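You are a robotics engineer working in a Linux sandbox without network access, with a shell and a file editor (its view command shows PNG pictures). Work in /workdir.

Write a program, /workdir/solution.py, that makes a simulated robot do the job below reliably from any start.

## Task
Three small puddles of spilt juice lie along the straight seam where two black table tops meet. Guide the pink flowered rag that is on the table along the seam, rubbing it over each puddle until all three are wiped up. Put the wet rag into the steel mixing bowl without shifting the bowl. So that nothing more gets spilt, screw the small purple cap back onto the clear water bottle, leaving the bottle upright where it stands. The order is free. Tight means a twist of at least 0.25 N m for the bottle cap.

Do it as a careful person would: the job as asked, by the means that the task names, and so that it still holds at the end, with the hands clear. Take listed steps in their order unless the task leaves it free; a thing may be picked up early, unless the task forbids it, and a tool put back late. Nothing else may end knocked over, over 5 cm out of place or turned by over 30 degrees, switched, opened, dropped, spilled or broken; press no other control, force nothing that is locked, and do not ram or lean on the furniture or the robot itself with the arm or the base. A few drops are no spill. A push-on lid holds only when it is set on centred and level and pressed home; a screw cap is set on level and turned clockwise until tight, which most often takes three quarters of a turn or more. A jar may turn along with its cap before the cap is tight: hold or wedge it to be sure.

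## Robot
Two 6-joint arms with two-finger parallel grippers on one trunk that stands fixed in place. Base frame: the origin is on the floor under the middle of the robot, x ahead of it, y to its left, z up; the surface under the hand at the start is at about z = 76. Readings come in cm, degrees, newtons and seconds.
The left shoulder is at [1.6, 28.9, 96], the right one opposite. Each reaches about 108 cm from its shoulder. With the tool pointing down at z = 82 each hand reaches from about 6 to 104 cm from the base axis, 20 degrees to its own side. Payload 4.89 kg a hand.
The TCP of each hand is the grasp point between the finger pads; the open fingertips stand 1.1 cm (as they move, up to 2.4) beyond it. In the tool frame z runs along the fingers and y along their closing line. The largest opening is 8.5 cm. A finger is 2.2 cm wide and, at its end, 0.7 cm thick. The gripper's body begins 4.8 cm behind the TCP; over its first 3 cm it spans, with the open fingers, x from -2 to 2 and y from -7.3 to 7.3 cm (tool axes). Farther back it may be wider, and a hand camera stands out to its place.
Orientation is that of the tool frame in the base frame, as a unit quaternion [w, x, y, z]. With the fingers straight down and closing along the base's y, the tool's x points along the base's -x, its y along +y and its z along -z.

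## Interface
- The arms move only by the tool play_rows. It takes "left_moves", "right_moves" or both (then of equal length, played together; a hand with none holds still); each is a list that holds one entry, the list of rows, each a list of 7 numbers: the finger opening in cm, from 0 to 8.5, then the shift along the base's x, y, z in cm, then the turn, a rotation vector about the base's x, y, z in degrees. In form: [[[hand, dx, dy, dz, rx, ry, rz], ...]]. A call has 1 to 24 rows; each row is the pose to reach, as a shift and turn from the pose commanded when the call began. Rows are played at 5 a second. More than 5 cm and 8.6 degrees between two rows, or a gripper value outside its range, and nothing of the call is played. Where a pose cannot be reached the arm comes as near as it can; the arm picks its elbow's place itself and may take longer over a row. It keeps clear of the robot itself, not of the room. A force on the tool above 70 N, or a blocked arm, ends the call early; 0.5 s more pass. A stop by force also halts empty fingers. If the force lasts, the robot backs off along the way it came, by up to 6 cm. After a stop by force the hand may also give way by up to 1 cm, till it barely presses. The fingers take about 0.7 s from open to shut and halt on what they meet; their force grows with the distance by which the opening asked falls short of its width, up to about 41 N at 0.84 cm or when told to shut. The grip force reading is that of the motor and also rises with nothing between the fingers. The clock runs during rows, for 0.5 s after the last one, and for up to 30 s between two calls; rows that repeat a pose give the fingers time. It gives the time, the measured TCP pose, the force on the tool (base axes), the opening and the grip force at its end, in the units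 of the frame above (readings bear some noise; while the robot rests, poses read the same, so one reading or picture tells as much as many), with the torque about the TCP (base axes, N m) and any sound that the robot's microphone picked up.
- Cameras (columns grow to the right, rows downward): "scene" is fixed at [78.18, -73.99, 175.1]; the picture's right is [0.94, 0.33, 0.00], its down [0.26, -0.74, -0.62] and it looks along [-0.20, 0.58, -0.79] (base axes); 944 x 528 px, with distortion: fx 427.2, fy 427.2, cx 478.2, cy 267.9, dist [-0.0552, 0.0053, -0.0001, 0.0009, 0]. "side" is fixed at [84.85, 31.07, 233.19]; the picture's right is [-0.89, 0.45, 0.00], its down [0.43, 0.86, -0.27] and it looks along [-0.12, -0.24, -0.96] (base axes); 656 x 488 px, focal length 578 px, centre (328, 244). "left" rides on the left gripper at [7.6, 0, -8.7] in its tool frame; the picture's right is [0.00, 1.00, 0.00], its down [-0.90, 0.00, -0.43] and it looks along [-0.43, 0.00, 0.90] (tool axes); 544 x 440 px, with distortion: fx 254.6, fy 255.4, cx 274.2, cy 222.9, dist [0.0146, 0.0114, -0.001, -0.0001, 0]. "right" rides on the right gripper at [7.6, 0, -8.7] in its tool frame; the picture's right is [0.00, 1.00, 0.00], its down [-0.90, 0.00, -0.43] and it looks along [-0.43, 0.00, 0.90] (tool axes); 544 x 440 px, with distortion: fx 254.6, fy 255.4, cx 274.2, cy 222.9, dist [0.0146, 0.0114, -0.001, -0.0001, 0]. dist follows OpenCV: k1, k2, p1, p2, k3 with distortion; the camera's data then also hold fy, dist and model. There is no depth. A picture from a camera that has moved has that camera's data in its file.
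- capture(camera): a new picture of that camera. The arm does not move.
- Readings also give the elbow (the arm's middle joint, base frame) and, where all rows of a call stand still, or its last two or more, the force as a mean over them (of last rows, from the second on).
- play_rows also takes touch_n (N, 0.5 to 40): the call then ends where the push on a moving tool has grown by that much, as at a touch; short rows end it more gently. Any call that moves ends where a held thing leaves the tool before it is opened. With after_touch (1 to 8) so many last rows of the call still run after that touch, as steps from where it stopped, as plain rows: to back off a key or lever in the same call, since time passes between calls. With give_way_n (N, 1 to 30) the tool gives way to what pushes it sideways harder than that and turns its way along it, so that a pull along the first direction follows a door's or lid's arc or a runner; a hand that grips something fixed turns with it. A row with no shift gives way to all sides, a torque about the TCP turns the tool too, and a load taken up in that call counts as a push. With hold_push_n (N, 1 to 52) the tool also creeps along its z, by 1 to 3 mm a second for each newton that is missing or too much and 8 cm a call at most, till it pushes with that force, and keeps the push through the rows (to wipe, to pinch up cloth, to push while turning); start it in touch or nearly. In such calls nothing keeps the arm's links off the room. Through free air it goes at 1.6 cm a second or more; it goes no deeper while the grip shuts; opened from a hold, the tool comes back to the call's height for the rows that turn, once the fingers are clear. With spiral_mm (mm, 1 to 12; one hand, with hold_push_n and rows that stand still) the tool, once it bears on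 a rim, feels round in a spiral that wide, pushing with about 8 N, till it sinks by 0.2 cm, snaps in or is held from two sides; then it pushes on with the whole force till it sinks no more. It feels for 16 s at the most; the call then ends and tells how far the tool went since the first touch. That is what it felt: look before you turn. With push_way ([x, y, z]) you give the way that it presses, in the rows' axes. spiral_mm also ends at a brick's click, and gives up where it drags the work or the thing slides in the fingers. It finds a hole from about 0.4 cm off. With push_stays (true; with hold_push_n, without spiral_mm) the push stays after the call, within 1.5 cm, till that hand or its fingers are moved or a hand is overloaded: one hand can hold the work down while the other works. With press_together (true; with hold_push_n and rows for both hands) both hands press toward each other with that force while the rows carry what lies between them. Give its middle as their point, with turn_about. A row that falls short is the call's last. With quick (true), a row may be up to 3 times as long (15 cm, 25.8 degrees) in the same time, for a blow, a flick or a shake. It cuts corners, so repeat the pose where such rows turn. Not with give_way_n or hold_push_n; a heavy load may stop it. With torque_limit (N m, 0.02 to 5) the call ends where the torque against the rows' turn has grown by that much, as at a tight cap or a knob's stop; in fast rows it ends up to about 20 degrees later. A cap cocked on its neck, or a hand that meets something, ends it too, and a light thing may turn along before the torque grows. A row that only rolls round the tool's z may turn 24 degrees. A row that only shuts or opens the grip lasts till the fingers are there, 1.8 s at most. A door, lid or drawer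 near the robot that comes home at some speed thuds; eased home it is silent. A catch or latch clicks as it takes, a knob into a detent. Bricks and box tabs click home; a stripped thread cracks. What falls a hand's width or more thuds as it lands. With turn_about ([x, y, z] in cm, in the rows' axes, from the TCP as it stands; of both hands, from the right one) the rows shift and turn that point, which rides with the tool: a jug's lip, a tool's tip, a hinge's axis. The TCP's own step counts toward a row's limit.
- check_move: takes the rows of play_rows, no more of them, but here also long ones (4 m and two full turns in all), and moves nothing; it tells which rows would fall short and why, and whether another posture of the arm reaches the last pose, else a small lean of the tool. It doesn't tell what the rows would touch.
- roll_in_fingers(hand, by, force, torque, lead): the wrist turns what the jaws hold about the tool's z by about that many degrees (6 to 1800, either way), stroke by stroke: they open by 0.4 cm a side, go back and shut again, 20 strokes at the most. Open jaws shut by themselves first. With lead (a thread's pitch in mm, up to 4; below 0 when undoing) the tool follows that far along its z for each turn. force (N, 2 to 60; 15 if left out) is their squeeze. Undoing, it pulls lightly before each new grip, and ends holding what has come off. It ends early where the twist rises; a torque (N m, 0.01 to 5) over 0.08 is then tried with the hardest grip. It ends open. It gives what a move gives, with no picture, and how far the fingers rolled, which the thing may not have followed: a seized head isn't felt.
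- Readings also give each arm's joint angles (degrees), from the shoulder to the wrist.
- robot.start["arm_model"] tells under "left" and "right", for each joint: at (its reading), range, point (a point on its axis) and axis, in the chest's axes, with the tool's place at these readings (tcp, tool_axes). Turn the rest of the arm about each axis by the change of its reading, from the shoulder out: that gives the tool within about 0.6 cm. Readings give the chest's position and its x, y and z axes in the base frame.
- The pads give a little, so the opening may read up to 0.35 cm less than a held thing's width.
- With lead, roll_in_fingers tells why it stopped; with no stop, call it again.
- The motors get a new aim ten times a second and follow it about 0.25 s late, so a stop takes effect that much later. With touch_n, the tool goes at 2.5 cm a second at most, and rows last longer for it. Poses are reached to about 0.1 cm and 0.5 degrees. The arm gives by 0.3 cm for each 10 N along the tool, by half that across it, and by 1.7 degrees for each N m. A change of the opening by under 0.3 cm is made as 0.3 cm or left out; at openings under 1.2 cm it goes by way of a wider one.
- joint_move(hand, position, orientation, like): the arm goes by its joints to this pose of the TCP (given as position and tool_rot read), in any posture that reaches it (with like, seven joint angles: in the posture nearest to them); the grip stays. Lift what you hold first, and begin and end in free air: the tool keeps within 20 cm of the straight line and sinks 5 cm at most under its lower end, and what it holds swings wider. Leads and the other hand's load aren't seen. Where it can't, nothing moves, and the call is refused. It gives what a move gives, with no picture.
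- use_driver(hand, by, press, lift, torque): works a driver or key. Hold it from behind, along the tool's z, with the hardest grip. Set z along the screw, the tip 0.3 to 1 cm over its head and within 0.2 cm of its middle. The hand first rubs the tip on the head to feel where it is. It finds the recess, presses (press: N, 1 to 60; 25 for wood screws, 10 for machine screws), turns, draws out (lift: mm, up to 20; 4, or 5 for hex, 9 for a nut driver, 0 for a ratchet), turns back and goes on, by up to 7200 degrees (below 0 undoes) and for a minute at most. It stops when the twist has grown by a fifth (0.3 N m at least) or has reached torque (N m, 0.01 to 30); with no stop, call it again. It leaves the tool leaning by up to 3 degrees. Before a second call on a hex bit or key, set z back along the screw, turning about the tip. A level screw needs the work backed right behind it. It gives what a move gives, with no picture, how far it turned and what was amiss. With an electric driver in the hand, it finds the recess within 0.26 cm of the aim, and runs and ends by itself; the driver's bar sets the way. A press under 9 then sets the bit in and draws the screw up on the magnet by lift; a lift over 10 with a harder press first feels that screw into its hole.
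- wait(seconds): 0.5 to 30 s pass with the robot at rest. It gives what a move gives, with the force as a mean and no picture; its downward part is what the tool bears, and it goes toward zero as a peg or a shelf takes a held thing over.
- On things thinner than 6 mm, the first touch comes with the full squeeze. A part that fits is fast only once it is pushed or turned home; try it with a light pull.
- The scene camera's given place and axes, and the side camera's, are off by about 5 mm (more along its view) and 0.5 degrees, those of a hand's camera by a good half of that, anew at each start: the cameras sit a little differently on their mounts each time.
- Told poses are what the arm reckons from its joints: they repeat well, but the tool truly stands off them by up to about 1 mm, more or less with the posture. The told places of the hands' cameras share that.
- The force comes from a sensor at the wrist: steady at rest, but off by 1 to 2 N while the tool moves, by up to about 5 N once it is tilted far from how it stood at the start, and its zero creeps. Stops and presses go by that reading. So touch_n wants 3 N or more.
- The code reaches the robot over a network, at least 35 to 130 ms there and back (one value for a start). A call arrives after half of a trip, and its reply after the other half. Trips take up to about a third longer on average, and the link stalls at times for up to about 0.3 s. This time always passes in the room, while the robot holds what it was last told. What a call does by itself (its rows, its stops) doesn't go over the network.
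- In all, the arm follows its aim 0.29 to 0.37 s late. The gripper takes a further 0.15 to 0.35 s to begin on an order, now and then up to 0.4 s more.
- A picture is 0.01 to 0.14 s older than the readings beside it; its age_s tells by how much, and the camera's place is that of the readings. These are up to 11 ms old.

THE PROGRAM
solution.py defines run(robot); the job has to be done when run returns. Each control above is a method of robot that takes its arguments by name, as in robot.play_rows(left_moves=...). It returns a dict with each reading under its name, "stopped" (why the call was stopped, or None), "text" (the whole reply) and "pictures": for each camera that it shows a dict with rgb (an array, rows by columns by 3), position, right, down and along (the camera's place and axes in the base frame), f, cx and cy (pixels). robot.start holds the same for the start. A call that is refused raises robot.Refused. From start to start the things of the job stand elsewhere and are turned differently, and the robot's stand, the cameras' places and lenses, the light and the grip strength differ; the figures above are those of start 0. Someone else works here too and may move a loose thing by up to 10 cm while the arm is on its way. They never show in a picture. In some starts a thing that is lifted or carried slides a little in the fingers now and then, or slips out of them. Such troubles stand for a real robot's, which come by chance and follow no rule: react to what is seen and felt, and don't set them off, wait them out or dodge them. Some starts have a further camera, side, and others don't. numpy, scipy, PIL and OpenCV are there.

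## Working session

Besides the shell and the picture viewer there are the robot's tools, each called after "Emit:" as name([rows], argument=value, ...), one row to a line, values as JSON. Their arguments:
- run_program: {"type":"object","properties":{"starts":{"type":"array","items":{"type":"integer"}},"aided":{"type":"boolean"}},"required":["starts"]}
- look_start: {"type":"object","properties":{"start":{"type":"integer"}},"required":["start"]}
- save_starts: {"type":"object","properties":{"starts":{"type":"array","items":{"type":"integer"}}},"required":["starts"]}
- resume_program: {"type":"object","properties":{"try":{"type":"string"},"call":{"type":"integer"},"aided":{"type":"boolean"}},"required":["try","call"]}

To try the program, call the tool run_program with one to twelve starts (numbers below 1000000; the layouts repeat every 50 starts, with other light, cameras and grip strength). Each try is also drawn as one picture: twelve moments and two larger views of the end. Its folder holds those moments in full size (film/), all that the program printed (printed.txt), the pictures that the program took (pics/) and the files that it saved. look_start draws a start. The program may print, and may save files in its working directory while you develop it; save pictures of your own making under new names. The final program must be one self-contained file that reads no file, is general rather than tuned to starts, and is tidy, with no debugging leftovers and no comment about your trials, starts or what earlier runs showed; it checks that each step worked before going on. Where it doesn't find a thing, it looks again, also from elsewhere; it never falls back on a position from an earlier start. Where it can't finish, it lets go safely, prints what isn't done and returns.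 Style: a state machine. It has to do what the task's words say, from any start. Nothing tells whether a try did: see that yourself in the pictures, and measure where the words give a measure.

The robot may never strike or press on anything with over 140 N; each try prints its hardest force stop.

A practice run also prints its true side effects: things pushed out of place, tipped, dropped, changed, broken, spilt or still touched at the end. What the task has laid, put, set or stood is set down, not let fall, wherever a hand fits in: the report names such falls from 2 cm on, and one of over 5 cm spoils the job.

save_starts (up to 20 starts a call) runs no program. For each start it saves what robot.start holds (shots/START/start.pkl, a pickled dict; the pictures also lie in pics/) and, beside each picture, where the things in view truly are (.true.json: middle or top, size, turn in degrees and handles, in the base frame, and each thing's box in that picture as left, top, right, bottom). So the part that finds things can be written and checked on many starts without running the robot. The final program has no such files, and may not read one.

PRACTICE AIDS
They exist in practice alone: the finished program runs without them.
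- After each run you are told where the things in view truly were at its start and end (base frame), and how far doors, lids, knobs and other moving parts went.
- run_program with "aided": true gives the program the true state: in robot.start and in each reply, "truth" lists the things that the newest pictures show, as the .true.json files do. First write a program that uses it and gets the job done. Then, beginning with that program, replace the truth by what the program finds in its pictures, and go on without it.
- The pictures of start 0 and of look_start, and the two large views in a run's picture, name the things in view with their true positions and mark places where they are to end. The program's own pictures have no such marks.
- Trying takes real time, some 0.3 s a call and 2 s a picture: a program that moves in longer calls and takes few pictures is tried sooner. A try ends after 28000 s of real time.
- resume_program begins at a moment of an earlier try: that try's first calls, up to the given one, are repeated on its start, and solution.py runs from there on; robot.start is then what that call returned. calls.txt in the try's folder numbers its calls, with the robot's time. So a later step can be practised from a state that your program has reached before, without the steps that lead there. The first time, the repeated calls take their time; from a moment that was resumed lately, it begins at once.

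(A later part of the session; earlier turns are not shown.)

```bash
cd /workdir/dev/src; wc -l *; cat a_head.py; cat b_vision.py
```

```text
   62 a_head.py
  234 b_vision.py
  134 c_fit.py
  206 d_arm.py
  602 e_job.py
   34 z_debug.py
 1272 total
"""Wipe up three puddles with the rag, put the rag into the bowl and screw the cap onto the bottle.

Lengths are in cm, angles in degrees, forces in N and twists in N m, all in the robot's base frame.
"""
import collections
import enum
import itertools

import cv2
import numpy as np
from scipy.optimize import least_squares
from scipy.spatial.transform import Rotation

TABLE = 76.0
WORK_AREA = (25.0, 115.0, -85.0, 75.0)

# Sizes of the things; heights are measured from the table.
CAP_RADIUS, CAP_HEIGHT = 1.52, 1.4
BOWL_RADIUS, BOWL_HEIGHT = 12.75, 12.4
BUCKET_RADIUS, BUCKET_HEIGHT = 14.3, 27.0
BOTTLE_RADIUS, BOTTLE_HEIGHT = 3.25, 23.5
BAND_FOOT, LABEL_FOOT, LABEL_TOP = 7.8, 9.5, 14.7
SEAT_DEPTH = 0.8     # how far the cap sinks over the neck before it rests on the thread
FINGERTIPS = 2.3     # how far the nearly shut fingers reach beyond the TCP


def unit(vector):
    return np.asarray(vector, float) / np.linalg.norm(vector)


def at(xy, z):
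    return np.array([xy[0], xy[1], z], float)


def heading(degrees):
    """Level unit vectors with the given bearings."""
    angle = np.radians(degrees)
    return np.stack([np.cos(angle), np.sin(angle), np.zeros_like(angle)], -1)


def around(xy, half):
    return xy[0] - half, xy[0] + half, xy[1] - half, xy[1] + half


def grid(area, cell, z):
    xs, ys = np.meshgrid(np.arange(area[0], area[1], cell), np.arange(area[2], area[3], cell))
    return np.dstack([xs, ys, np.full_like(xs, z)])


def disc(radius):
    size = 2 * int(round(radius)) + 1
    return cv2.getStructuringElement(cv2.MORPH_ELLIPSE, (size, size))


class Stuck(Exception):
    """A part of the job can't be finished."""


class Slipped(Exception):
    """The fingers have lost what they held."""


# ---------------------------------------------------------------- seeing

class View:
    """A picture with its camera. Its tones (purple, warm, light) are relative to the table top's."""

    def __init__(self, picture):
        self.origin = np.array(picture["position"], float)
        self.axes = np.array([picture[key] for key in ("right", "down", "along")], float)
        self.focal = np.array([picture["f"], picture.get("fy", picture["f"])], float)
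        self.centre = np.array([picture["cx"], picture["cy"]], float)
        self.lens = np.zeros(5) if picture.get("dist") is None else np.array(picture["dist"], float)
        self.rgb = cv2.GaussianBlur(picture["rgb"].astype(np.float32), (0, 0), 0.6)
        red, green, blue = cv2.split(np.log(self.rgb + 8))
        self.tones = np.dstack([(red + blue) / 2 - green, red - blue, (red + green + blue) / 3])
        top = self.sample(grid((40, 100, -70, 50), 1.0, TABLE)).reshape(-1, 3)
        top = top[(abs(top[:, 0]) < 0.1) & (abs(top[:, 1]) < 0.3) & (abs(top[:, 2] - 4.4) < 0.55)]
        self.tones -= np.median(top, 0) if len(top) > 100 else np.float32([0, 0, 4.4])

    def project(self, points):
        local = (np.asarray(points, float) - self.origin) @ self.axes.T
        depth = np.maximum(local[..., 2], 1e-6)
        x, y = local[..., 0] / depth, local[..., 1] / depth
        r2 = np.minimum(x * x + y * y, 3.0)
        k1, k2, p1, p2, k3 = self.lens
        gain = 1 + r2 * (k1 + r2 * (k2 + r2 * k3))
        bent = np.stack([x * gain + 2 * p1 * x * y + p2 * (r2 + 2 * x * x),
                         y * gain + 2 * p2 * x * y + p1 * (r2 + 2 * y * y)], -1)
        return np.where((r2 < 3.0)[..., None], bent * self.focal + self.centre, -1000.0)

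    def pixels(self, places, image=None):
        """The tones (or another image's values) at a 2-D array of pixel places; NaN off the picture."""
        image = self.tones if image is None else image
        return cv2.remap(image, places.astype(np.float32), None, cv2.INTER_LINEAR,
                         borderMode=cv2.BORDER_CONSTANT, borderValue=(np.nan,) * 4)

    def sample(self, points):
        return self.pixels(self.project(points))

    def sharpness(self, xy):
        """Pixels per cm at a place on the table."""
        return self.focal[0] / np.linalg.norm(at(xy, TABLE) - self.origin)


def is_juice(tones):
    purple, warm, light = np.moveaxis(tones, -1, 0)
    return (warm > 0.4) & (purple > -0.2) & (purple < 0.04) & (light > 0.05)


def is_purple(tones):
    purple, warm, _ = np.moveaxis(tones, -1, 0)
    return (purple > 0.17) & (warm > -0.5) & (warm < 0.25)


def is_pink(tones):
    purple, warm, light = np.moveaxis(tones, -1, 0)
    return (purple > 0.07) & (purple < 0.55) & (warm > -0.05) & (warm < 0.85) & (light > 0.15)


def is_red(tones):
    return (tones[..., 0] > 0.55) & (tones[..., 1] > 1.0)


def patches(mask, points):
    """Yield each connected patch of a mask over a grid as (its cells, middle, area, length / width)."""
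    cell = points[0, 1, 0] - points[0, 0, 0]
    count, labels, stats, _ = cv2.connectedComponentsWithStats(mask.astype(np.uint8))
    for label in range(1, count):
        area = stats[label, cv2.CC_STAT_AREA] * cell ** 2
        if area > 2.0:
            cells = labels == label
            xy = points[cells][:, :2]
            narrow, long = np.linalg.eigvalsh(np.cov(xy.T)) + cell ** 2 / 12
            yield cells, xy.mean(0), area, np.sqrt(long / narrow)


def agree(sightings, within):
    """Merge (place, weight) sightings that lie close together; the best supported come first."""
    groups = []
    for place, weight in sorted(sightings, key=lambda sighting: -sighting[1]):
        near = [group for group in groups if np.linalg.norm(group[0][0] - place) < within]
        if near:
            near[0].append((place, weight))
        else:
            groups.append([(place, weight)])
    merged = [(np.average([p for p, _ in group], 0, [w ** 2 for _, w in group]), sum(w for _, w in group))
              for group in groups]
    return sorted(merged, key=lambda sighting: -sighting[1])


def find_puddles(views):
    """The middles of three juice-coloured patches in a row, the nearest first, or None."""
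    points = grid(WORK_AREA, 0.33, TABLE)
    sightings = []
    for view in views:
        tones = view.sample(points)
        juice = is_juice(tones)
        glint = (tones[..., 2] > 0.6) & (abs(tones[..., 0]) < 0.08)
        wet = cv2.morphologyEx((juice | glint).astype(np.uint8), cv2.MORPH_OPEN, disc(2))
        for cells, middle, area, stretch in patches(wet, points):
            if 5 < area < 45 and stretch < 2 and juice[cells].mean() > 0.15:
                sightings.append((middle, juice[cells].mean() * min(view.sharpness(middle), 6)))
    best, most = None, 0
    for trio in itertools.combinations(agree(sightings, 3.0)[:8], 3):
        row = np.array([place for place, _ in trio])
        _, spread, ways = np.linalg.svd(row - row.mean(0))
        row = row[np.argsort(row @ ways[0] * np.sign(ways[0, 0]))]
        gaps = np.linalg.norm(np.diff(row, axis=0), axis=1)
        support = sum(weight for _, weight in trio)
        if spread[1] < 1.5 and 4 < gaps.min() and gaps.max() < 22 and support > most:
            best, most = row, support
    return best


def rag_patches(view):
    """Yield the pink patches that may be the rag as (middle, area, points, their distance from the hem)."""
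    points = grid(WORK_AREA, 0.5, TABLE + 1.5)
    tones = view.sample(points)
    cloth = cv2.morphologyEx(is_pink(tones).astype(np.uint8), cv2.MORPH_CLOSE, disc(3))
    cloth = cv2.morphologyEx(cloth, cv2.MORPH_OPEN, disc(3))
    for cells, middle, area, stretch in patches(cloth, points):
        purple, warm, _ = tones[cells].T
        violet, salmon = np.mean((purple > 0.22) & (warm < 0.35)), np.mean((purple < 0.22) & (warm > 0.25))
        if 35 < area < 700 and stretch < 3.5 and violet > 0.1 and salmon > 0.05:
            outline = cv2.findContours(cells.astype(np.uint8), cv2.RETR_EXTERNAL, cv2.CHAIN_APPROX_SIMPLE)[0]
            solid = cv2.fillPoly(np.zeros(cells.shape, np.uint8), outline, 1)
            inset = cv2.distanceTransform(solid, cv2.DIST_L2, 5) * 0.5
            yield middle, area, points[solid > 0], inset[solid > 0]


def find_rag(views):
    """The middle of the rag, or None."""
    found = agree([(middle, np.sqrt(area)) for view in views for middle, area, _, _ in rag_patches(view)], 9.0)
    return found[0][0] if found else None


def best_cell(scores, points):
    row, column = np.unravel_index(np.argmax(scores), scores.shape)
    return points[row, column, :2], scores[row, column]


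def ring_kernel(inner, outer, cell):
    reach = np.arange(-int(outer / cell) - 1, int(outer / cell) + 2) * cell
    radius = np.hypot(*np.meshgrid(reach, reach))
    kernel = ((radius >= inner) & (radius <= outer)).astype(np.float32)
    return kernel / kernel.sum()


def find_bowl(views):
    """The middle of the bowl, from its rim, a thin bright circle, or None."""
    cell = 0.4
    points = grid(WORK_AREA, cell, TABLE + BOWL_HEIGHT)
    shares = []
    for view in views:
        tones = view.sample(points)
        steel = (abs(tones[..., 0]) < 0.15) & (abs(tones[..., 1]) < 0.45)
        ridge = cv2.morphologyEx(np.nan_to_num(tones[..., 2], nan=5.0), cv2.MORPH_TOPHAT, disc(3))
        line = cv2.dilate((np.clip(ridge / 0.25, 0, 1) * steel).astype(np.float32), disc(1))
        on, inside, outside = (cv2.filter2D(line, -1, ring_kernel(radius - 0.3, radius + 0.3, cell),
                                            borderType=cv2.BORDER_CONSTANT)
                               for radius in BOWL_RADIUS + np.array([0, -2.0, 2.0]))
        shares.append(on - (inside + outside) / 2)
    place, _ = best_cell(sum(cv2.GaussianBlur(share, (0, 0), 2) for share in shares), points)
    near = np.linalg.norm(points[..., :2] - place, axis=-1) < 2.5
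    sightings = [best_cell(share * near, points) for share in shares]
    sightings = [(xy, share * view.sharpness(xy)) for (xy, share), view in zip(sightings, views) if share > 0.3]
    return agree(sightings, 5.0)[0][0] if sightings else None


def find_bucket(views):
    """The middle of the big red bucket, from the edge of its lid, or None."""
    points = grid(WORK_AREA, 0.5, TABLE + BUCKET_HEIGHT - 0.7)
    score = 0
    for view in views:
        tones = view.sample(points)
        red = is_red(tones).astype(np.float32)
        other = np.isfinite(tones[..., 0]).astype(np.float32) - red
        lid, edge, beyond = (cv2.filter2D(image, -1, ring_kernel(inner, outer, 0.5), borderType=cv2.BORDER_CONSTANT)
                             for image, inner, outer in ((red - 3 * other, 0, BUCKET_RADIUS),
                                                         (red, BUCKET_RADIUS - 2, BUCKET_RADIUS),
                                                         (red, BUCKET_RADIUS, BUCKET_RADIUS + 2)))
        score = score + np.maximum(edge - beyond + 0.3 * lid, 0)
    place, best = best_cell(score, points)
    return place if best > 0.5 else None


def cap_sightings(view):
    """Yield each small, round, lone purple patch on the table as (place, weight)."""
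    points = grid(WORK_AREA, 0.25, TABLE + 0.6 * CAP_HEIGHT)
    tones = view.sample(points)
    coloured = tones[..., 0] > 0.12
    for cells, middle, area, stretch in patches(is_purple(tones), points):
        if 3.5 < area < 17 and stretch < 2:
            beside = abs(np.linalg.norm(points[..., :2] - middle, axis=-1) - 3.7) < 0.7
            if coloured[beside].mean() < 0.2 and np.median(tones[cells, 2]) > -0.7:
                yield middle, min(view.sharpness(middle), 8) / stretch


def find_cap(views):
    """The place of the cap on the table, or None."""
    found = agree([sighting for view in views for sighting in cap_sightings(view)], 3.0)
    return found[0][0] if found else None


def label_scores(view, points):
    """How much a bottle standing at each point would match: a purple band below a cream label."""
    towards = np.degrees(np.arctan2(view.origin[1] - points[..., 1], view.origin[0] - points[..., 0]))

    def share(test, heights, sides=(-40, 0, 40), radius=BOTTLE_RADIUS):
        return np.mean([test(view.sample(points + radius * heading(towards + side) + [0, 0, height]))
                        for height, side in itertools.product(heights, sides)], 0)

    def cream(tones):
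        purple, warm, light = np.moveaxis(tones, -1, 0)
        return (abs(purple) < 0.12) & (warm > 0.1) & (warm < 0.65) & (light > 0.1)

    band = share(lambda t: np.clip(np.nan_to_num(t[..., 0]) / 0.2, 0, 1) * (t[..., 1] < 0.45), [BAND_FOOT + 0.7])
    label = share(cream, np.linspace(LABEL_FOOT + 1, LABEL_TOP - 0.8, 4))
    clear = share(lambda t: (abs(t[..., 0]) < 0.12) & (t[..., 1] < 0.25), [BAND_FOOT - 2.5, BAND_FOOT - 5])
    flowered = share(is_pink, [BAND_FOOT, LABEL_FOOT + 2, LABEL_TOP], (-90, 90), BOTTLE_RADIUS + 2)
    return band * label * clear * (flowered < 0.3)


def find_bottle(views, ruled_out=()):
    """The place where the bottle stands, or None."""
    points = grid(WORK_AREA, 0.5, TABLE)
    allowed = np.all([np.linalg.norm(points[..., :2] - place, axis=-1) > 4 for place in ruled_out], 0)
    scores = [(label_scores(view, points) * allowed).astype(np.float32) for view in views]
    place, _ = best_cell(sum(cv2.GaussianBlur(cv2.dilate(score, disc(2)), (0, 0), 1.5) for score in scores), points)
    near = np.linalg.norm(points[..., :2] - place, axis=-1) < 3.0
    sightings = [best_cell(cv2.GaussianBlur(score, (0, 0), 0.7) * near, points) for score in scores]
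    sightings = [(xy, score * view.sharpness(xy)) for (xy, score), view in zip(sightings, views) if score > 0.2]
    return agree(sightings, 6.0)[0][0] if sightings else None
```

```bash
cd /workdir/dev/src; cat c_fit.py; cat d_arm.py
```

```text
def label_outline(view, circle):
    """Pixel places and outward normals along the two flanks and the near top edge of a label (x, y, radius)."""
    xy, radius = circle[:2], circle[2]
    to_camera = view.origin[:2] - xy
    towards = np.degrees(np.arctan2(to_camera[1], to_camera[0]))
    graze = np.degrees(np.arccos(min(radius / np.linalg.norm(to_camera), 0.9)))
    up = np.array([0, 0, 1.0])
    flank = np.linspace(LABEL_FOOT + 0.7, LABEL_TOP - 2.0, 10)
    heights = np.r_[flank, flank, np.full(40, LABEL_TOP)]
    radial = heading(towards + graze * np.r_[-np.ones(10), np.ones(10), np.linspace(-0.7, 0.7, 40)])
    on_top = (heights == LABEL_TOP)[:, None]
    along, outward = np.where(on_top, np.cross(up, radial), up), np.where(on_top, up, radial)
    points = at(xy, TABLE) + radius * radial + np.outer(heights, up)
    places = view.project(points)
    normals = (view.project(points + 0.01 * along) - places)[:, ::-1] * [1, -1]
    normals *= np.sign(np.sum(normals * (view.project(points + 0.01 * outward) - places), 1))[:, None]
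    return places, normals / (np.linalg.norm(normals, axis=1, keepdims=True) + 1e-12)


def steepest_falls(view, image, places, normals, reach):
    """Where an image falls most steeply along each normal, within so many pixels of its place."""
    steps = np.arange(-reach - 0.5, reach + 0.51, 0.125)
    profiles = np.nan_to_num(view.pixels(places[:, None] + steps[:, None] * normals[:, None], image))
    falls = np.maximum(profiles[:, :-8] - profiles[:, 8:], 0)
    steps = steps[4:-4]
    weights = falls ** 2 * (abs(steps - steps[falls.argmax(1)][:, None]) <= 1.25) + 1e-9
    return places + normals * (weights @ steps / weights.sum(1))[:, None]


def fit_bottle(view, near):
    """The bottle's axis from the edges of its label in a close view, or None where they don't fit."""
    creamy = view.rgb @ np.float32([0.3, 1.0, -0.9])

    def contrast(circle):
        outline, outward = label_outline(view, circle)
        inside, outside = view.pixels(np.array([outline - 2 * outward, outline + 2 * outward]), creamy)
        return min(edge.mean() for edge in np.split(np.nan_to_num(np.clip(inside - outside, -15, 15)), [10, 20]))

    def misfit(circle):
        return np.sum((label_outline(view, circle)[0] - edges) * normals, 1)

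    circle = max(grid(around(near, 3), 0.2, BOTTLE_RADIUS).reshape(-1, 3), key=contrast)
    bounds = circle - [1.5, 1.5, 0.2], circle + [1.5, 1.5, 0.2]
    for reach in (5.0, 2.5, 2.0):
        places, normals = label_outline(view, circle)
        edges = steepest_falls(view, creamy, places, normals, reach)
        circle = least_squares(misfit, circle, loss="soft_l1", f_scale=0.2, bounds=bounds).x
    DEBUG("   label", circle, np.mean(abs(misfit(circle)) < 0.5), contrast(circle))
    return circle[:2] if np.mean(abs(misfit(circle)) < 0.5) > 0.5 and contrast(circle) > 8 else None


def fit_held_cap(view, position, rotation):
    """The middle of the cap's mouth in the tool frame, from the cap's outline between the fingers, or None."""
    bluish = view.rgb[..., 2] - view.rgb[..., 1]
    bearings = np.r_[np.linspace(-50, 50, 30), np.linspace(130, 230, 30)]
    depths = np.outer(np.repeat([0, -CAP_HEIGHT], 30), [0, 0, 1])

    def outline(mouth, wider=0.0):
        return view.project(position + (mouth + (CAP_RADIUS + wider) * heading(bearings) + depths) @ rotation.T)

    def misfit(mouth):
        return np.sum((outline(mouth) - edges) * normals, 1)

    def contrast(mouth):
        inside, outside = (view.pixels(outline(mouth, wider)[None], bluish) for wider in (-0.15, 0.15))
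        return np.nan_to_num(np.clip(inside - outside, -20, 20).mean())

    mouth = max((np.array([x, y, z]) for x in np.arange(-1.2, 1.3, 0.2) for y in np.arange(-0.75, 0.8, 0.25)
                 for z in np.arange(0.8, 3.7, 0.2)), key=contrast)
    if contrast(mouth) < 8:
        return None
    for reach in (3.0, 2.0):
        places = outline(mouth)
        normals = np.gradient(places.reshape(2, 30, 2), axis=1).reshape(-1, 2)[:, ::-1] * [1, -1]
        normals *= (np.sign(np.sum(normals * (outline(mouth, 0.1) - places), 1)) / np.hypot(*normals.T))[:, None]
        edges = steepest_falls(view, bluish, places, normals, reach)
        mouth = least_squares(misfit, mouth, loss="soft_l1", f_scale=0.3).x
    return mouth if np.median(abs(misfit(mouth))) < 0.6 else None


def lies_upturned(view, cap):
    """Whether a close view shows the cap's mouth, a thin bright ring round a darker inside, in place of its top."""
    middles = grid(around(cap, 0.6), 0.04, TABLE + CAP_HEIGHT).reshape(-1, 1, 3)
    ring, inside = (view.sample(middles + radius * heading(np.arange(0, 360, 10)))[..., 2]
                    for radius in (CAP_RADIUS - 0.08, CAP_RADIUS - 0.35))
    DEBUG("upturned", np.percentile(np.nan_to_num(ring - inside), 35, axis=1).max())
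    return np.percentile(np.nan_to_num(ring - inside), 35, axis=1).max() > 0.13


def wears_cap(view, bottle):
    """Whether a view from above shows the cap on the bottle's neck."""
    purple = is_purple(view.sample(grid(around(bottle, 3), 0.1, TABLE + BOTTLE_HEIGHT + 0.5)))
    DEBUG("wears cap", purple.sum() * 0.1 ** 2)
    return purple.sum() * 0.1 ** 2 > 3.5


def bare_table(view, points):
    """Which points of a grid show nothing but table top."""
    tones = view.sample(points)
    light = np.nan_to_num(tones[..., 2]).astype(np.float32)
    even = abs(light - cv2.GaussianBlur(light, (0, 0), 4)) < 0.2
    return even & (abs(tones[..., 0]) < 0.08) & (abs(tones[..., 1]) < 0.25) & (abs(tones[..., 2]) < 0.6)


def juice_left(view, ends):
    """The area of juice in a strip along a line, or None where too much of the strip is hidden."""
    way = unit(ends[1] - ends[0])
    along, across = np.meshgrid(np.arange(0, np.linalg.norm(ends[1] - ends[0]), 0.2), np.arange(-5, 5, 0.2))
    xy = ends[0] + along[..., None] * way + across[..., None] * [-way[1], way[0]]
    tones = view.sample(np.dstack([xy, np.full_like(along, TABLE)]))
    plain = abs(tones[..., 0]) < 0.15
    if plain.mean() < 0.9:
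        return None
    warm = tones[..., 1] - np.median(tones[..., 1][plain])
    glint = cv2.morphologyEx(np.nan_to_num(tones[..., 2]).astype(np.float32), cv2.MORPH_TOPHAT, disc(15))
    strong, faint = (cv2.morphologyEx((plain & wet).astype(np.uint8), cv2.MORPH_OPEN, disc(radius))
                     for wet, radius in (((warm > 0.5) | (glint > 0.6), 2), (warm > 0.25, 4)))
    return (strong | faint).sum() * 0.2 ** 2


def rag_in_bowl(view, bowl):
    """Whether a view from above shows pink cloth within the bowl's rim and hardly any of it beyond."""
    points = grid(around(bowl, BOWL_RADIUS + 12), 0.3, TABLE + BOWL_HEIGHT)
    radius = np.linalg.norm(points[..., :2] - bowl, axis=-1)
    cloth = cv2.morphologyEx(is_pink(view.sample(points)).astype(np.uint8), cv2.MORPH_CLOSE, disc(3))
    inside = beyond = 0.0
    for cells, _, area, _ in patches(cv2.morphologyEx(cloth, cv2.MORPH_OPEN, disc(2)), points):
        if radius[cells].min() < BOWL_RADIUS - 1:
            share = np.mean(radius[cells] > BOWL_RADIUS + 1)
            inside, beyond = inside + (1 - share) * area, beyond + share * area
    DEBUG("rag in bowl", inside, beyond)
    return inside > 30 and beyond < 10


# ---------------------------------------------------------------- moving

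def turn(vector):
    return Rotation.from_rotvec(vector, degrees=True).as_matrix()


def turn_between(start, end):
    return Rotation.from_matrix(end @ start.T).as_rotvec(degrees=True)


def pointing(yaw, lean=0.0):
    """The tool pointing down, turned by yaw, its fingers leaning away from the camera's side."""
    return turn([0, 0, yaw]) @ turn([0, -lean, 0]) @ np.diag([-1.0, 1.0, -1.0])


def yaw_of(rotation):
    return np.degrees(np.arctan2(-rotation[1, 0], -rotation[0, 0]))


# An upright round thing, whose foot is narrower than its top by the taper.
Obstacle = collections.namedtuple("Obstacle", "place radius height taper", defaults=[0.0])


class Linkage:
    """An arm's geometry: which poses it reaches, and how near its links then come to things."""

    # Balls (x, y, z, radius in the tool frame) that cover the fingers, the knuckles and the camera.
    HAND = np.array([[0, 2.5, 0.8, 1.6], [0, -2.5, 0.8, 1.6], [0, 5, -5.5, 2.1], [0, -5, -5.5, 2.1],
                     [7.6, 0, -10, 3.2]])

    def __init__(self, start, side):
        model = start["arm_model"][side]
        chest, origin = np.array(start["chest axes"], float).T, np.array(start["chest position"], float)
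        real = np.linalg.norm(model["axis"], axis=1) > 0.5
        self.home, self.limits = np.array(model["at"])[real], np.array(model["range"])[real]
        self.points = np.array(model["point"])[real] @ chest.T + origin
        self.axes = np.array([unit(chest @ axis) for axis in np.array(model["axis"])[real]])
        self.tcp, self.tool = chest @ model["tcp"] + origin, chest @ np.array(model["tool_axes"]).T
        self.base = self.points[0, :2]

    def chain(self, angles):
        rotation, shift, points, axes = np.eye(3), np.zeros(3), [], []
        for point, axis, step in zip(self.points, self.axes, turn(self.axes * (angles - self.home)[:, None])):
            points.append(rotation @ point + shift)
            axes.append(rotation @ axis)
            shift, rotation = shift + rotation @ (point - step @ point), rotation @ step
        return rotation @ self.tcp + shift, rotation @ self.tool, np.array(points), np.array(axes)

    def joints(self, position, rotation):
        """The joints' places with the tool at a pose, or None where the arm would have to stretch out fully."""
        angles = self.home.astype(float)
        for _ in range(80):
            tcp, tool, points, axes = self.chain(angles)
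            error = np.r_[position - tcp, 30 * np.radians(turn_between(tool, rotation))]
            if np.linalg.norm(error) < 0.01:
                return points if angles[2] > 9 else None
            slopes = np.r_[np.cross(axes, tcp - points).T, 30 * axes.T]
            step = np.degrees(np.linalg.solve(slopes.T @ slopes + 0.5 * np.eye(6), slopes.T @ error))
            angles = np.clip(angles + step * min(1, 20 / abs(step).max()), *self.limits.T)
        return None

    def clearance(self, position, rotation, obstacles):
        """The least gap to the obstacles, and of the arm to the table; -inf for a pose out of reach."""
        joints = self.joints(position, rotation)
        if joints is None:
            return -np.inf
        _, shoulder, elbow, wrist, bend, _ = joints
        side, back = unit(bend - wrist), -rotation[:, 2]
        links = [(shoulder, elbow + 13 * side, 5.0), (elbow + 2 * side, elbow + 14 * side, 5.5), (elbow, wrist, 3.8),
                 (wrist - 2 * side, bend, 4.0), (bend, position + 24 * back, 4.0),
                 (position + 26 * back, position + 10 * back, 4.0)]
        balls = np.vstack([np.c_[np.linspace(start, end, 20), np.full(20, radius)] for start, end, radius in links]
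                          + [np.c_[position + self.HAND[:, :3] @ rotation.T, self.HAND[:, 3]]])
        least = joints[2:, 2].min() - 5.5 - TABLE
        for place, radius, height, taper in obstacles:
            above = balls[:, 2] - TABLE - height
            beside = np.linalg.norm(balls[:, :2] - place, axis=1) - radius + taper * (np.minimum(above, 0) / height) ** 2
            gaps = np.hypot(np.maximum(beside, 0), np.maximum(above, 0)) + np.minimum(np.maximum(beside, above), 0)
            least = min(least, np.min(gaps - balls[:, 3]))
        return least

    def within_reach(self, position, rotation):
        """The pose itself or, failing that, one that leans outward and at last lies nearer to the arm."""
        outward = at(unit(position[:2] - self.base), 0)
        for lean in (0, 1, 2, 4, 7, 10, 15, 20):
            leaning = turn(lean * np.cross(outward, [0, 0, 1])) @ rotation
            if self.joints(position, leaning) is not None:
                return position, leaning
        for nearer in range(3, 60, 3):
            if self.joints(position - nearer * outward, leaning) is not None:
                return position - nearer * outward, leaning
        raise Stuck("a place is out of the arm's reach")


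Load = collections.namedtuple("Load", "least_width position rotation")


class Arm:
    """One arm's readings and moves. Both arms share the newest reading."""

    def __init__(self, robot, side, reading):
        self.robot, self.side, self.reading = robot, side, reading
        self.linkage = Linkage(robot.start, side)
        self.opening = min(self.width, 8.5)
        self.load = None

    def read(self, name):
        return np.array(self.reading[f"{self.side}_{name}"], float)

    @property
    def position(self):
        return self.read("position")

    @property
    def rotation(self):
        return Rotation.from_quat(np.roll(self.read("tool_rot"), -1)).as_matrix()

    @property
    def yaw(self):
        return yaw_of(self.rotation)

    @property
    def width(self):
        return float(self.read("width"))

    @property
    def fingertips(self):
        return self.position + FINGERTIPS * self.rotation[:, 2]

    def play(self, shift=(0, 0, 0), rotate=(0, 0, 0), rows=1, **options):
        """Shift and turn the tool evenly over so many rows; True unless the move was stopped."""
        step = np.r_[shift, rotate] / rows
        for done in range(0, rows, 24):
            moves = [[float(self.opening), *(step * row).tolist()] for row in range(1, min(24, rows - done) + 1)]
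            self.reading.update(self.robot.play_rows(**{f"{self.side}_moves": [moves]}, **options))
            if self.load and self.width < self.load.least_width:
                self.load = None
                raise Slipped
            if self.reading["stopped"]:
                return False
        return True

    def move(self, position, rotation=None, step=4.5, **options):
        shift = position - self.position
        rotate = np.zeros(3) if rotation is None else turn_between(self.rotation, rotation)
        rows = int(max(np.linalg.norm(shift) / step, np.linalg.norm(rotate) / 8)) + 1
        return self.play(shift, rotate, rows, **options)

    def fly(self, position, rotation, step=4.5):
        """Move through free air to a pose, or to the nearest one within reach, and make sure of arriving."""
        position, rotation = self.linkage.within_reach(position, rotation)
        for _ in range(3):
            if self.move(position, rotation, step) or "held thing" not in self.reading["stopped"]:
                break
            self.play(rows=3)
        if np.linalg.norm(position - self.position) > 3:
            raise Stuck(f"the {self.side} arm is held up")

    def rise(self, height, step=4.5):
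        self.fly(self.position + [0, 0, height], self.rotation, step)

    def grip(self, opening):
        self.opening, self.load = opening, None
        self.play(rows=4)

    def hold(self, least_width, most_width):
        """True if the shut fingers hold something of such a width; from then on a slip is noticed."""
        if least_width < self.width < most_width:
            self.load = Load(least_width, self.position, self.rotation)
        return self.load is not None

    def push(self, force, rows=5):
        self.play(rows=rows, hold_push_n=force)

    def feel(self, position, step):
        """Move gently toward a place; True if the tool met something on the way."""
        return not self.move(position, step=step, touch_n=3)

    def settle(self, position, rotation, within=0.04):
        """Correct the pose, which small moves reach only in jerks, until it is within a tolerance."""
        for _ in range(7):
            tilted = np.linalg.norm(turn_between(self.rotation, rotation)) > 0.8
            miss = position - self.position
            if not tilted and np.linalg.norm(miss[:2]) < within and abs(miss[2]) < 0.12:
                break
            self.move(position, rotation if tilted else None)

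    def travel(self, position, rotation, obstacles, step, lowest):
        """Go up, across and down to a pose, as low as the obstacles allow."""
        start, goal = (self.position, self.rotation), self.linkage.within_reach(position, rotation)
        routes = []
        for height in [TABLE + height for height in (6, 11, 18, 27, 32, 38, 45) if height >= lowest]:
            first, last = (self.linkage.within_reach(at(place, height), tool) if place[2] < height - 1
                           else (place, tool) for place, tool in (start, goal))
            swing = turn_between(first[1], last[1])
            gap = min(self.linkage.clearance(first[0] + part * (last[0] - first[0]), turn(part * swing) @ first[1],
                                             obstacles) for part in np.linspace(0.06, 0.94, 12))
            routes.append((gap, [first, last, goal]))
            if gap > 2.5:
                break
        DEBUG("routes", [round(route[0], 1) for route in routes])
        for place, tool in max(routes, key=lambda route: route[0])[1]:
            if np.linalg.norm(place - self.position) > 0.3 or np.linalg.norm(turn_between(self.rotation, tool)) > 2:
                self.fly(place, tool, step)
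```

```bash
cd /workdir/dev/src; sed -n 1,330p e_job.py
```

```text
# ---------------------------------------------------------------- the job

class State(enum.Enum):
    """Each state is carried out by the Job's method of the same name, which returns the next state."""
    SURVEY = enum.auto()
    FIND_BOTTLE = enum.auto()
    UNCAP_BOTTLE = enum.auto()
    FIND_CAP = enum.auto()
    SHIFT_CAP = enum.auto()
    TAKE_CAP = enum.auto()
    AIM_CAP = enum.auto()
    RETURN_CAP = enum.auto()
    SEAT_CAP = enum.auto()
    START_THREAD = enum.auto()
    RUN_DOWN = enum.auto()
    TIGHTEN = enum.auto()
    CHECK_CAP = enum.auto()
    FIND_RAG = enum.auto()
    TAKE_RAG = enum.auto()
    WIPE = enum.auto()
    CHECK_SEAM = enum.auto()
    STOW_RAG = enum.auto()
    CHECK_BOWL = enum.auto()
    DONE = enum.auto()


RAG_STATES = (State.FIND_RAG, State.TAKE_RAG, State.WIPE, State.CHECK_SEAM, State.STOW_RAG, State.CHECK_BOWL)
MOST_VISITS = 10
FRONT_YAW = 90.0                # the hand camera is then on the bottle's free side, toward the middle of the table
NECK_OFFSET = (-0.02, 0.07)     # where the hand meets the neck, from the axis that its camera makes out,
NECK_SPREAD = (0.05, 0.08)      # and how much that varies
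TIGHT = 0.25


class Job:
    def __init__(self, robot):
        self.robot = robot
        reading = dict(robot.start)
        self.left, self.right = Arm(robot, "left", reading), Arm(robot, "right", reading)
        self.fixed = [name for name in robot.start["pictures"] if name not in ("left", "right")]
        self.visits = collections.Counter()
        self.todo = {"screw": "the cap is not screwed tight onto the bottle", "wipe": "the puddles are not wiped up",
                     "stow": "the rag is not in the bowl"}
        self.views = []
        self.puddles = self.rag = self.bowl = self.bucket = self.cap = self.bottle = None
        self.not_bottle = []                    # places where a closer look showed no bottle
        self.blocked = []                       # (place, yaw) where the fingers met something beside the cap
        self.table = TABLE                      # the table's height as the left hand feels it
        self.sight_error = np.zeros(2)          # how far off its camera sees the bottle, in the tool frame
        self.mouth = self.mouth_seen = None     # the held cap's mouth in the tool frame, and as its camera sees it
        self.turned = 0.0                       # how far the cap has been screwed on

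    def run(self):
        state = State.SURVEY
        while state is not State.DONE:
            self.visits[state] += 1
            try:
                if self.visits[state] > MOST_VISITS:
                    raise Stuck("it failed again and again")
                state = getattr(self, state.name.lower())()
            except Slipped:
                print(f"Something slipped out of the fingers at {state.name}; looking for it.")
                self.robot.wait(seconds=2)
                state = State.FIND_RAG if state in RAG_STATES else State.FIND_BOTTLE
            except (Stuck, self.robot.Refused) as trouble:
                print(f"Giving up at {state.name}: {trouble}.")
                self.let_go()
                state = State.DONE if state in RAG_STATES else State.FIND_RAG
        print("Not done: " + "; ".join(self.todo.values()) + "." if self.todo else "The job is done.")

    # ------------------------------------------------------------ shared steps

    def look(self, *cameras):
        return [View(self.robot.capture(camera=name)["pictures"][name]) for name in cameras]

    def look_ahead(self, arm):
        """The views from a hand and of the whole scene, which also tell whether the bowl has been moved."""
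        views = self.look(arm.side, "scene")
        bowl = find_bowl(views)
        self.bowl = self.bowl if bowl is None else bowl
        return views

    @property
    def obstacles(self):
        things = (Obstacle(self.bucket, BUCKET_RADIUS + 1, BUCKET_HEIGHT + 0.5),
                  Obstacle(self.bucket, 9.0, BUCKET_HEIGHT + 3),
                  Obstacle(self.bowl, BOWL_RADIUS + 0.3, BOWL_HEIGHT, taper=4.0),
                  Obstacle(self.bottle, BOTTLE_RADIUS, BOTTLE_HEIGHT))
        return [thing for thing in things if thing.place is not None]

    def room(self, arm, place, tool):
        """The arm's least gap to the tall things when its fingertips are on the table at a place."""
        behind = [] if self.bottle is None else [Obstacle(self.bottle + 34 * heading(FRONT_YAW)[:2], 30.0, 28.0)]
        return arm.linkage.clearance(at(place, TABLE + 0.7) - 1.6 * tool[:, 2], tool, self.obstacles + behind)

    def send(self, arm, position, rotation, step=4.5, lowest=27):
        arm.travel(position, rotation, self.obstacles, step, lowest)

    def park(self, arm):
        self.send(arm, at(arm.linkage.base + [32, 0], TABLE + 48), pointing(0), lowest=32)

    def other(self, arm):
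        return self.right if arm is self.left else self.left

    def free_hands(self):
        """Open the hands that are empty and raise them to where their cameras see more."""
        for arm in (self.left, self.right):
            if arm.opening < 5.2 and not arm.load:
                arm.grip(5.2)
            if arm.position[2] < TABLE + 26:
                arm.fly(at(arm.position, TABLE + 27), arm.rotation)

    def search(self, finder, what, views, arms):
        """Find a thing in the views or else from one lookout after another."""
        found = finder(views)
        for arm, (ahead, inward), yaw in itertools.product(arms, ((45, 25), (68, 25), (68, 0), (45, 0)), (0, 90)):
            if found is not None:
                break
            self.park(self.other(arm))
            base = arm.linkage.base
            self.send(arm, at(base + [ahead, -inward * np.sign(base[1])], TABLE + 40), pointing(yaw))
            found = finder(self.look(arm.side, *self.fixed))
        if found is None:
            raise Stuck(f"{what} can't be found")
        return found

    def best_grip(self, arm, place, leans, yaws, room):
        """The least leaning hand pose that has so much room over a place on the table, or None."""
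        if self.bowl is not None and np.linalg.norm(place - self.bowl) < 3.5:
            return min(map(pointing, yaws), key=lambda tool: tool[:2, 0] @ (place - self.bowl))
        for lean in leans:
            options = [(self.room(arm, place, tool), tool)
                       for tool in (pointing(yaw, side) for yaw in yaws for side in {lean, -lean})]
            gap, tool = max(options, key=lambda option: min(option[0], room + 3))
            if gap > room:
                return tool
        return None

    def put_down(self, arm, position, rotation, lowest=27):
        """Carry the load to a pose, lower it until it or the fingers touch, and leave it there."""
        self.send(arm, position + [0, 0, 2.0], rotation, step=3.0, lowest=lowest)
        if not arm.feel(position - [0, 0, 1.5], step=0.25):
            raise Stuck("there is nothing to put the load down on")
        arm.grip(5.2)
        arm.rise(6)

    def let_go(self):
        """Put whatever the hands hold back where it was taken, and clear them."""
        for arm in (self.left, self.right):
            try:
                if arm.load:
                    self.put_down(arm, arm.load.position, arm.load.rotation)
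                elif arm.width > arm.opening + 0.5:
                    arm.grip(min(arm.width + 1.0, 8.5))
                self.park(arm)
            except (Slipped, Stuck, self.robot.Refused) as trouble:
                print(f"The {arm.side} hand can't be cleared: {trouble!r}")

    # ------------------------------------------------------------ states: looking round

    def survey(self):
        views = [View(picture) for picture in self.robot.start["pictures"].values()]
        self.bucket = find_bucket(views)
        self.park(self.left)
        self.park(self.right)
        self.views = views + self.look("left", "right", "scene")
        self.bucket = find_bucket(self.views)
        self.puddles = find_puddles(self.views)
        self.bowl = self.search(find_bowl, "the bowl", self.views, [self.right, self.left])
        DEBUG("survey", self.bucket, self.bowl, self.puddles)
        return State.FIND_BOTTLE

    def find_bottle(self):
        """Find the bottle, then go on from wherever the cap is."""
        arm = self.left
        if self.visits[State.FIND_BOTTLE] > 1:
            self.free_hands()
            self.views = self.look("left", *self.fixed)
        self.bottle = self.search(lambda views: find_bottle(views, self.not_bottle), "the bottle", self.views, [arm])
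        if arm.load:
            return State.AIM_CAP
        self.send(arm, at(self.bottle - 14 * heading(FRONT_YAW)[:2], TABLE + 36), pointing(FRONT_YAW))
        view, = self.look("left")
        seen = find_bottle([view], self.not_bottle)
        DEBUG("bottle", self.bottle, seen)
        if seen is None:
            self.not_bottle.append(self.bottle)
            return State.FIND_BOTTLE
        self.bottle = seen
        if wears_cap(view, seen):
            return State.RUN_DOWN if self.turned else State.UNCAP_BOTTLE
        self.turned = 0.0
        return State.FIND_CAP

    def find_cap(self):
        self.free_hands()
        self.views = self.look("left", "right", *self.fixed)
        self.cap = self.search(find_cap, "the cap", self.views, [self.left, self.right])
        return State.SHIFT_CAP if self.upright_yaw(self.cap, 2.5) is None else State.TAKE_CAP

    # ------------------------------------------------------------ states: fetching the cap

    def upright_yaw(self, place, room):
        """A yaw from which the left hand can turn a quarter round upright over a place, or None."""
        if any(np.linalg.norm(place - blocked) < 4 for blocked, _ in self.blocked):
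            return None
        return next((yaw for yaw in (0, -45, 45, 80, -90)
                     if all(self.room(self.left, place, pointing(yaw + more)) > room for more in (0, 45, 90))), None)

    def free_spots(self):
        """Bare places on the table, among the things known to be on it; roomy ones near the cap come first."""
        points = grid(WORK_AREA, 0.5, TABLE)
        known = [place for place in (self.bowl, self.bucket, self.bottle, self.cap) if place is not None]
        known += [] if self.puddles is None else list(self.puddles)
        corners = cv2.convexHull(np.round((np.array(known) - points[0, 0, :2]) / 0.5).astype(np.int32))
        among = cv2.dilate(cv2.fillConvexPoly(np.zeros(points.shape[:2], np.uint8), corners, 1), disc(14))
        bare = np.any([bare_table(view, points) for view in self.views], 0)
        margin = 0.5 * cv2.distanceTransform(bare.astype(np.uint8), cv2.DIST_L2, 5) * among
        spots, margin = points[::4, ::4, :2].reshape(-1, 2), margin[::4, ::4].ravel()
        order = np.lexsort((np.linalg.norm(spots - self.cap, axis=1), margin < 7.5))
        return spots[order[margin[order] > 5.5]]

    def grasp_cap(self, arm, tool, leeway):
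        """Close in on the cap, feel for the table beside it and shut the fingers; False if it isn't held."""
        self.park(self.other(arm))
        arm.opening = 5.2
        self.send(arm, at(self.cap, TABLE + 27), tool)
        bowl = self.bowl
        self.look_ahead(arm)
        if bowl is not None and np.linalg.norm(self.bowl - bowl) > 2:
            return False
        self.send(arm, at(self.cap, TABLE + 1) - 7 * tool[:, 2], tool)
        seen = find_cap(self.look(arm.side))
        if seen is None or np.linalg.norm(seen - self.cap) > 2:
            return False
        self.cap = seen
        aim = at(seen, TABLE + 0.5) - 1.6 * tool[:, 2]
        clear = arm.move(aim + [0, 0, 3], tool, step=1.0, touch_n=6) and not arm.feel(aim + [0, 0, 0.7], step=0.5)
        if clear and not arm.feel(aim - [0, 0, 1.2], step=0.2):
            return False
        DEBUG("table felt", arm.position[2] - aim[2])
        if arm.position[2] > aim[2] + leeway:
            self.blocked.append((seen, yaw_of(tool)))
            return False
        self.table = arm.position[2] - 2.0
        arm.play((0, 0, 0.42))
        return self.pinch_cap(arm)

    @staticmethod
    def pinch_cap(arm):
        arm.grip(0)
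        if not arm.hold(2 * CAP_RADIUS - 0.2, 2 * CAP_RADIUS + 0.2):
            arm.grip(5.2)
        return arm.load is not None

    def shift_cap(self):
        """Move the cap to where the left hand can take it upright."""
        yaws = sorted(range(-90, 166, 15), key=abs)
        untried = [yaw for yaw in yaws if all(np.linalg.norm(self.cap - place) > 2 or 20 < (yaw - tried) % 180 < 160
                                              for place, tried in self.blocked)]
        for arm in (self.right, self.left):
            tool = self.best_grip(arm, self.cap, (0, 10, 20, 30), untried, 2.5)
            if tool is not None:
                break
        else:
            raise Stuck("the cap lies where no hand can get at it")
        yaw = yaw_of(tool)
        turns = [turn([0, 0, other - yaw]) @ tool for other in sorted(yaws[::2], key=lambda other: abs(other - yaw))]
        for spot in self.free_spots():
            if self.upright_yaw(spot, 3.5) is not None:
                end = next((end for end in turns if self.room(arm, spot, end) > 3.5), None)
                if end is not None:
                    break
        else:
            raise Stuck("there is no free place to take the cap from")
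        DEBUG("shift", arm.side, self.cap, yaw, spot)
        if not self.grasp_cap(arm, tool, leeway=0.9):
            return State.FIND_CAP
        self.put_down(arm, at(spot - 1.6 * end[:2, 2], arm.position[2]), end, lowest=6)
        self.cap = spot
        return State.TAKE_CAP

    def take_cap(self):
        """Grasp the cap twice, crosswise, which centres it in the hand."""
        arm, yaw = self.left, self.upright_yaw(self.cap, 2.0)
        if yaw is None or not self.grasp_cap(arm, pointing(yaw), leeway=0.3):
            return State.FIND_CAP
        middle = arm.position + 1.7 * arm.rotation[:, 2]
        place = at(middle, arm.position[2])
        arm.grip(4.2)
        arm.move(place, pointing(yaw + 90))
        arm.settle(place, pointing(yaw + 90), within=0.08)
        if not self.pinch_cap(arm):
            return State.FIND_CAP
        self.mouth = np.array([(middle - arm.position) @ arm.rotation[:, 0], 0, arm.position[2] - self.table])
        self.mouth_seen = fit_held_cap(*self.look("left"), arm.position, arm.rotation)
        if self.mouth_seen is None:
            return State.RETURN_CAP
        arm.rise(4, step=2.0)
        return State.AIM_CAP

    def return_cap(self):
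        """Put the cap down again, to take it anew."""
        self.put_down(self.left, self.left.load.position, self.left.load.rotation)
        return State.FIND_CAP

    def uncap_bottle(self):
        """Lift off a cap that has slipped onto the neck, where it may lie askew, and put it on the table."""
        arm = self.left
        if not self.sight_bottle(TABLE + BOTTLE_HEIGHT + 5):
            return State.FIND_BOTTLE
        arm.fly(*self.over_cap(FRONT_YAW, 1.2))
        arm.feel(arm.position - [0, 0, 2.0], step=0.3)
        if not self.pinch_cap(arm):
            return State.FIND_BOTTLE
        arm.load = arm.load._replace(position=at(self.cap, TABLE + 3.2))
        arm.rise(2, step=0.5)
        return State.RETURN_CAP

    # ------------------------------------------------------------ states: screwing the cap on

    def follow_cap(self, view):
        """Take note of any slide of the cap in the fingers; False if it no longer sits well enough."""
        arm = self.left
        seen = fit_held_cap(view, arm.position, arm.rotation)
        DEBUG("held", seen, self.mouth_seen, self.mouth)
        if seen is None:
            return False
        slide = (seen - self.mouth_seen) * [1, 0, 1]
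        sight = unit(seen - (view.origin - arm.position) @ arm.rotation)
```

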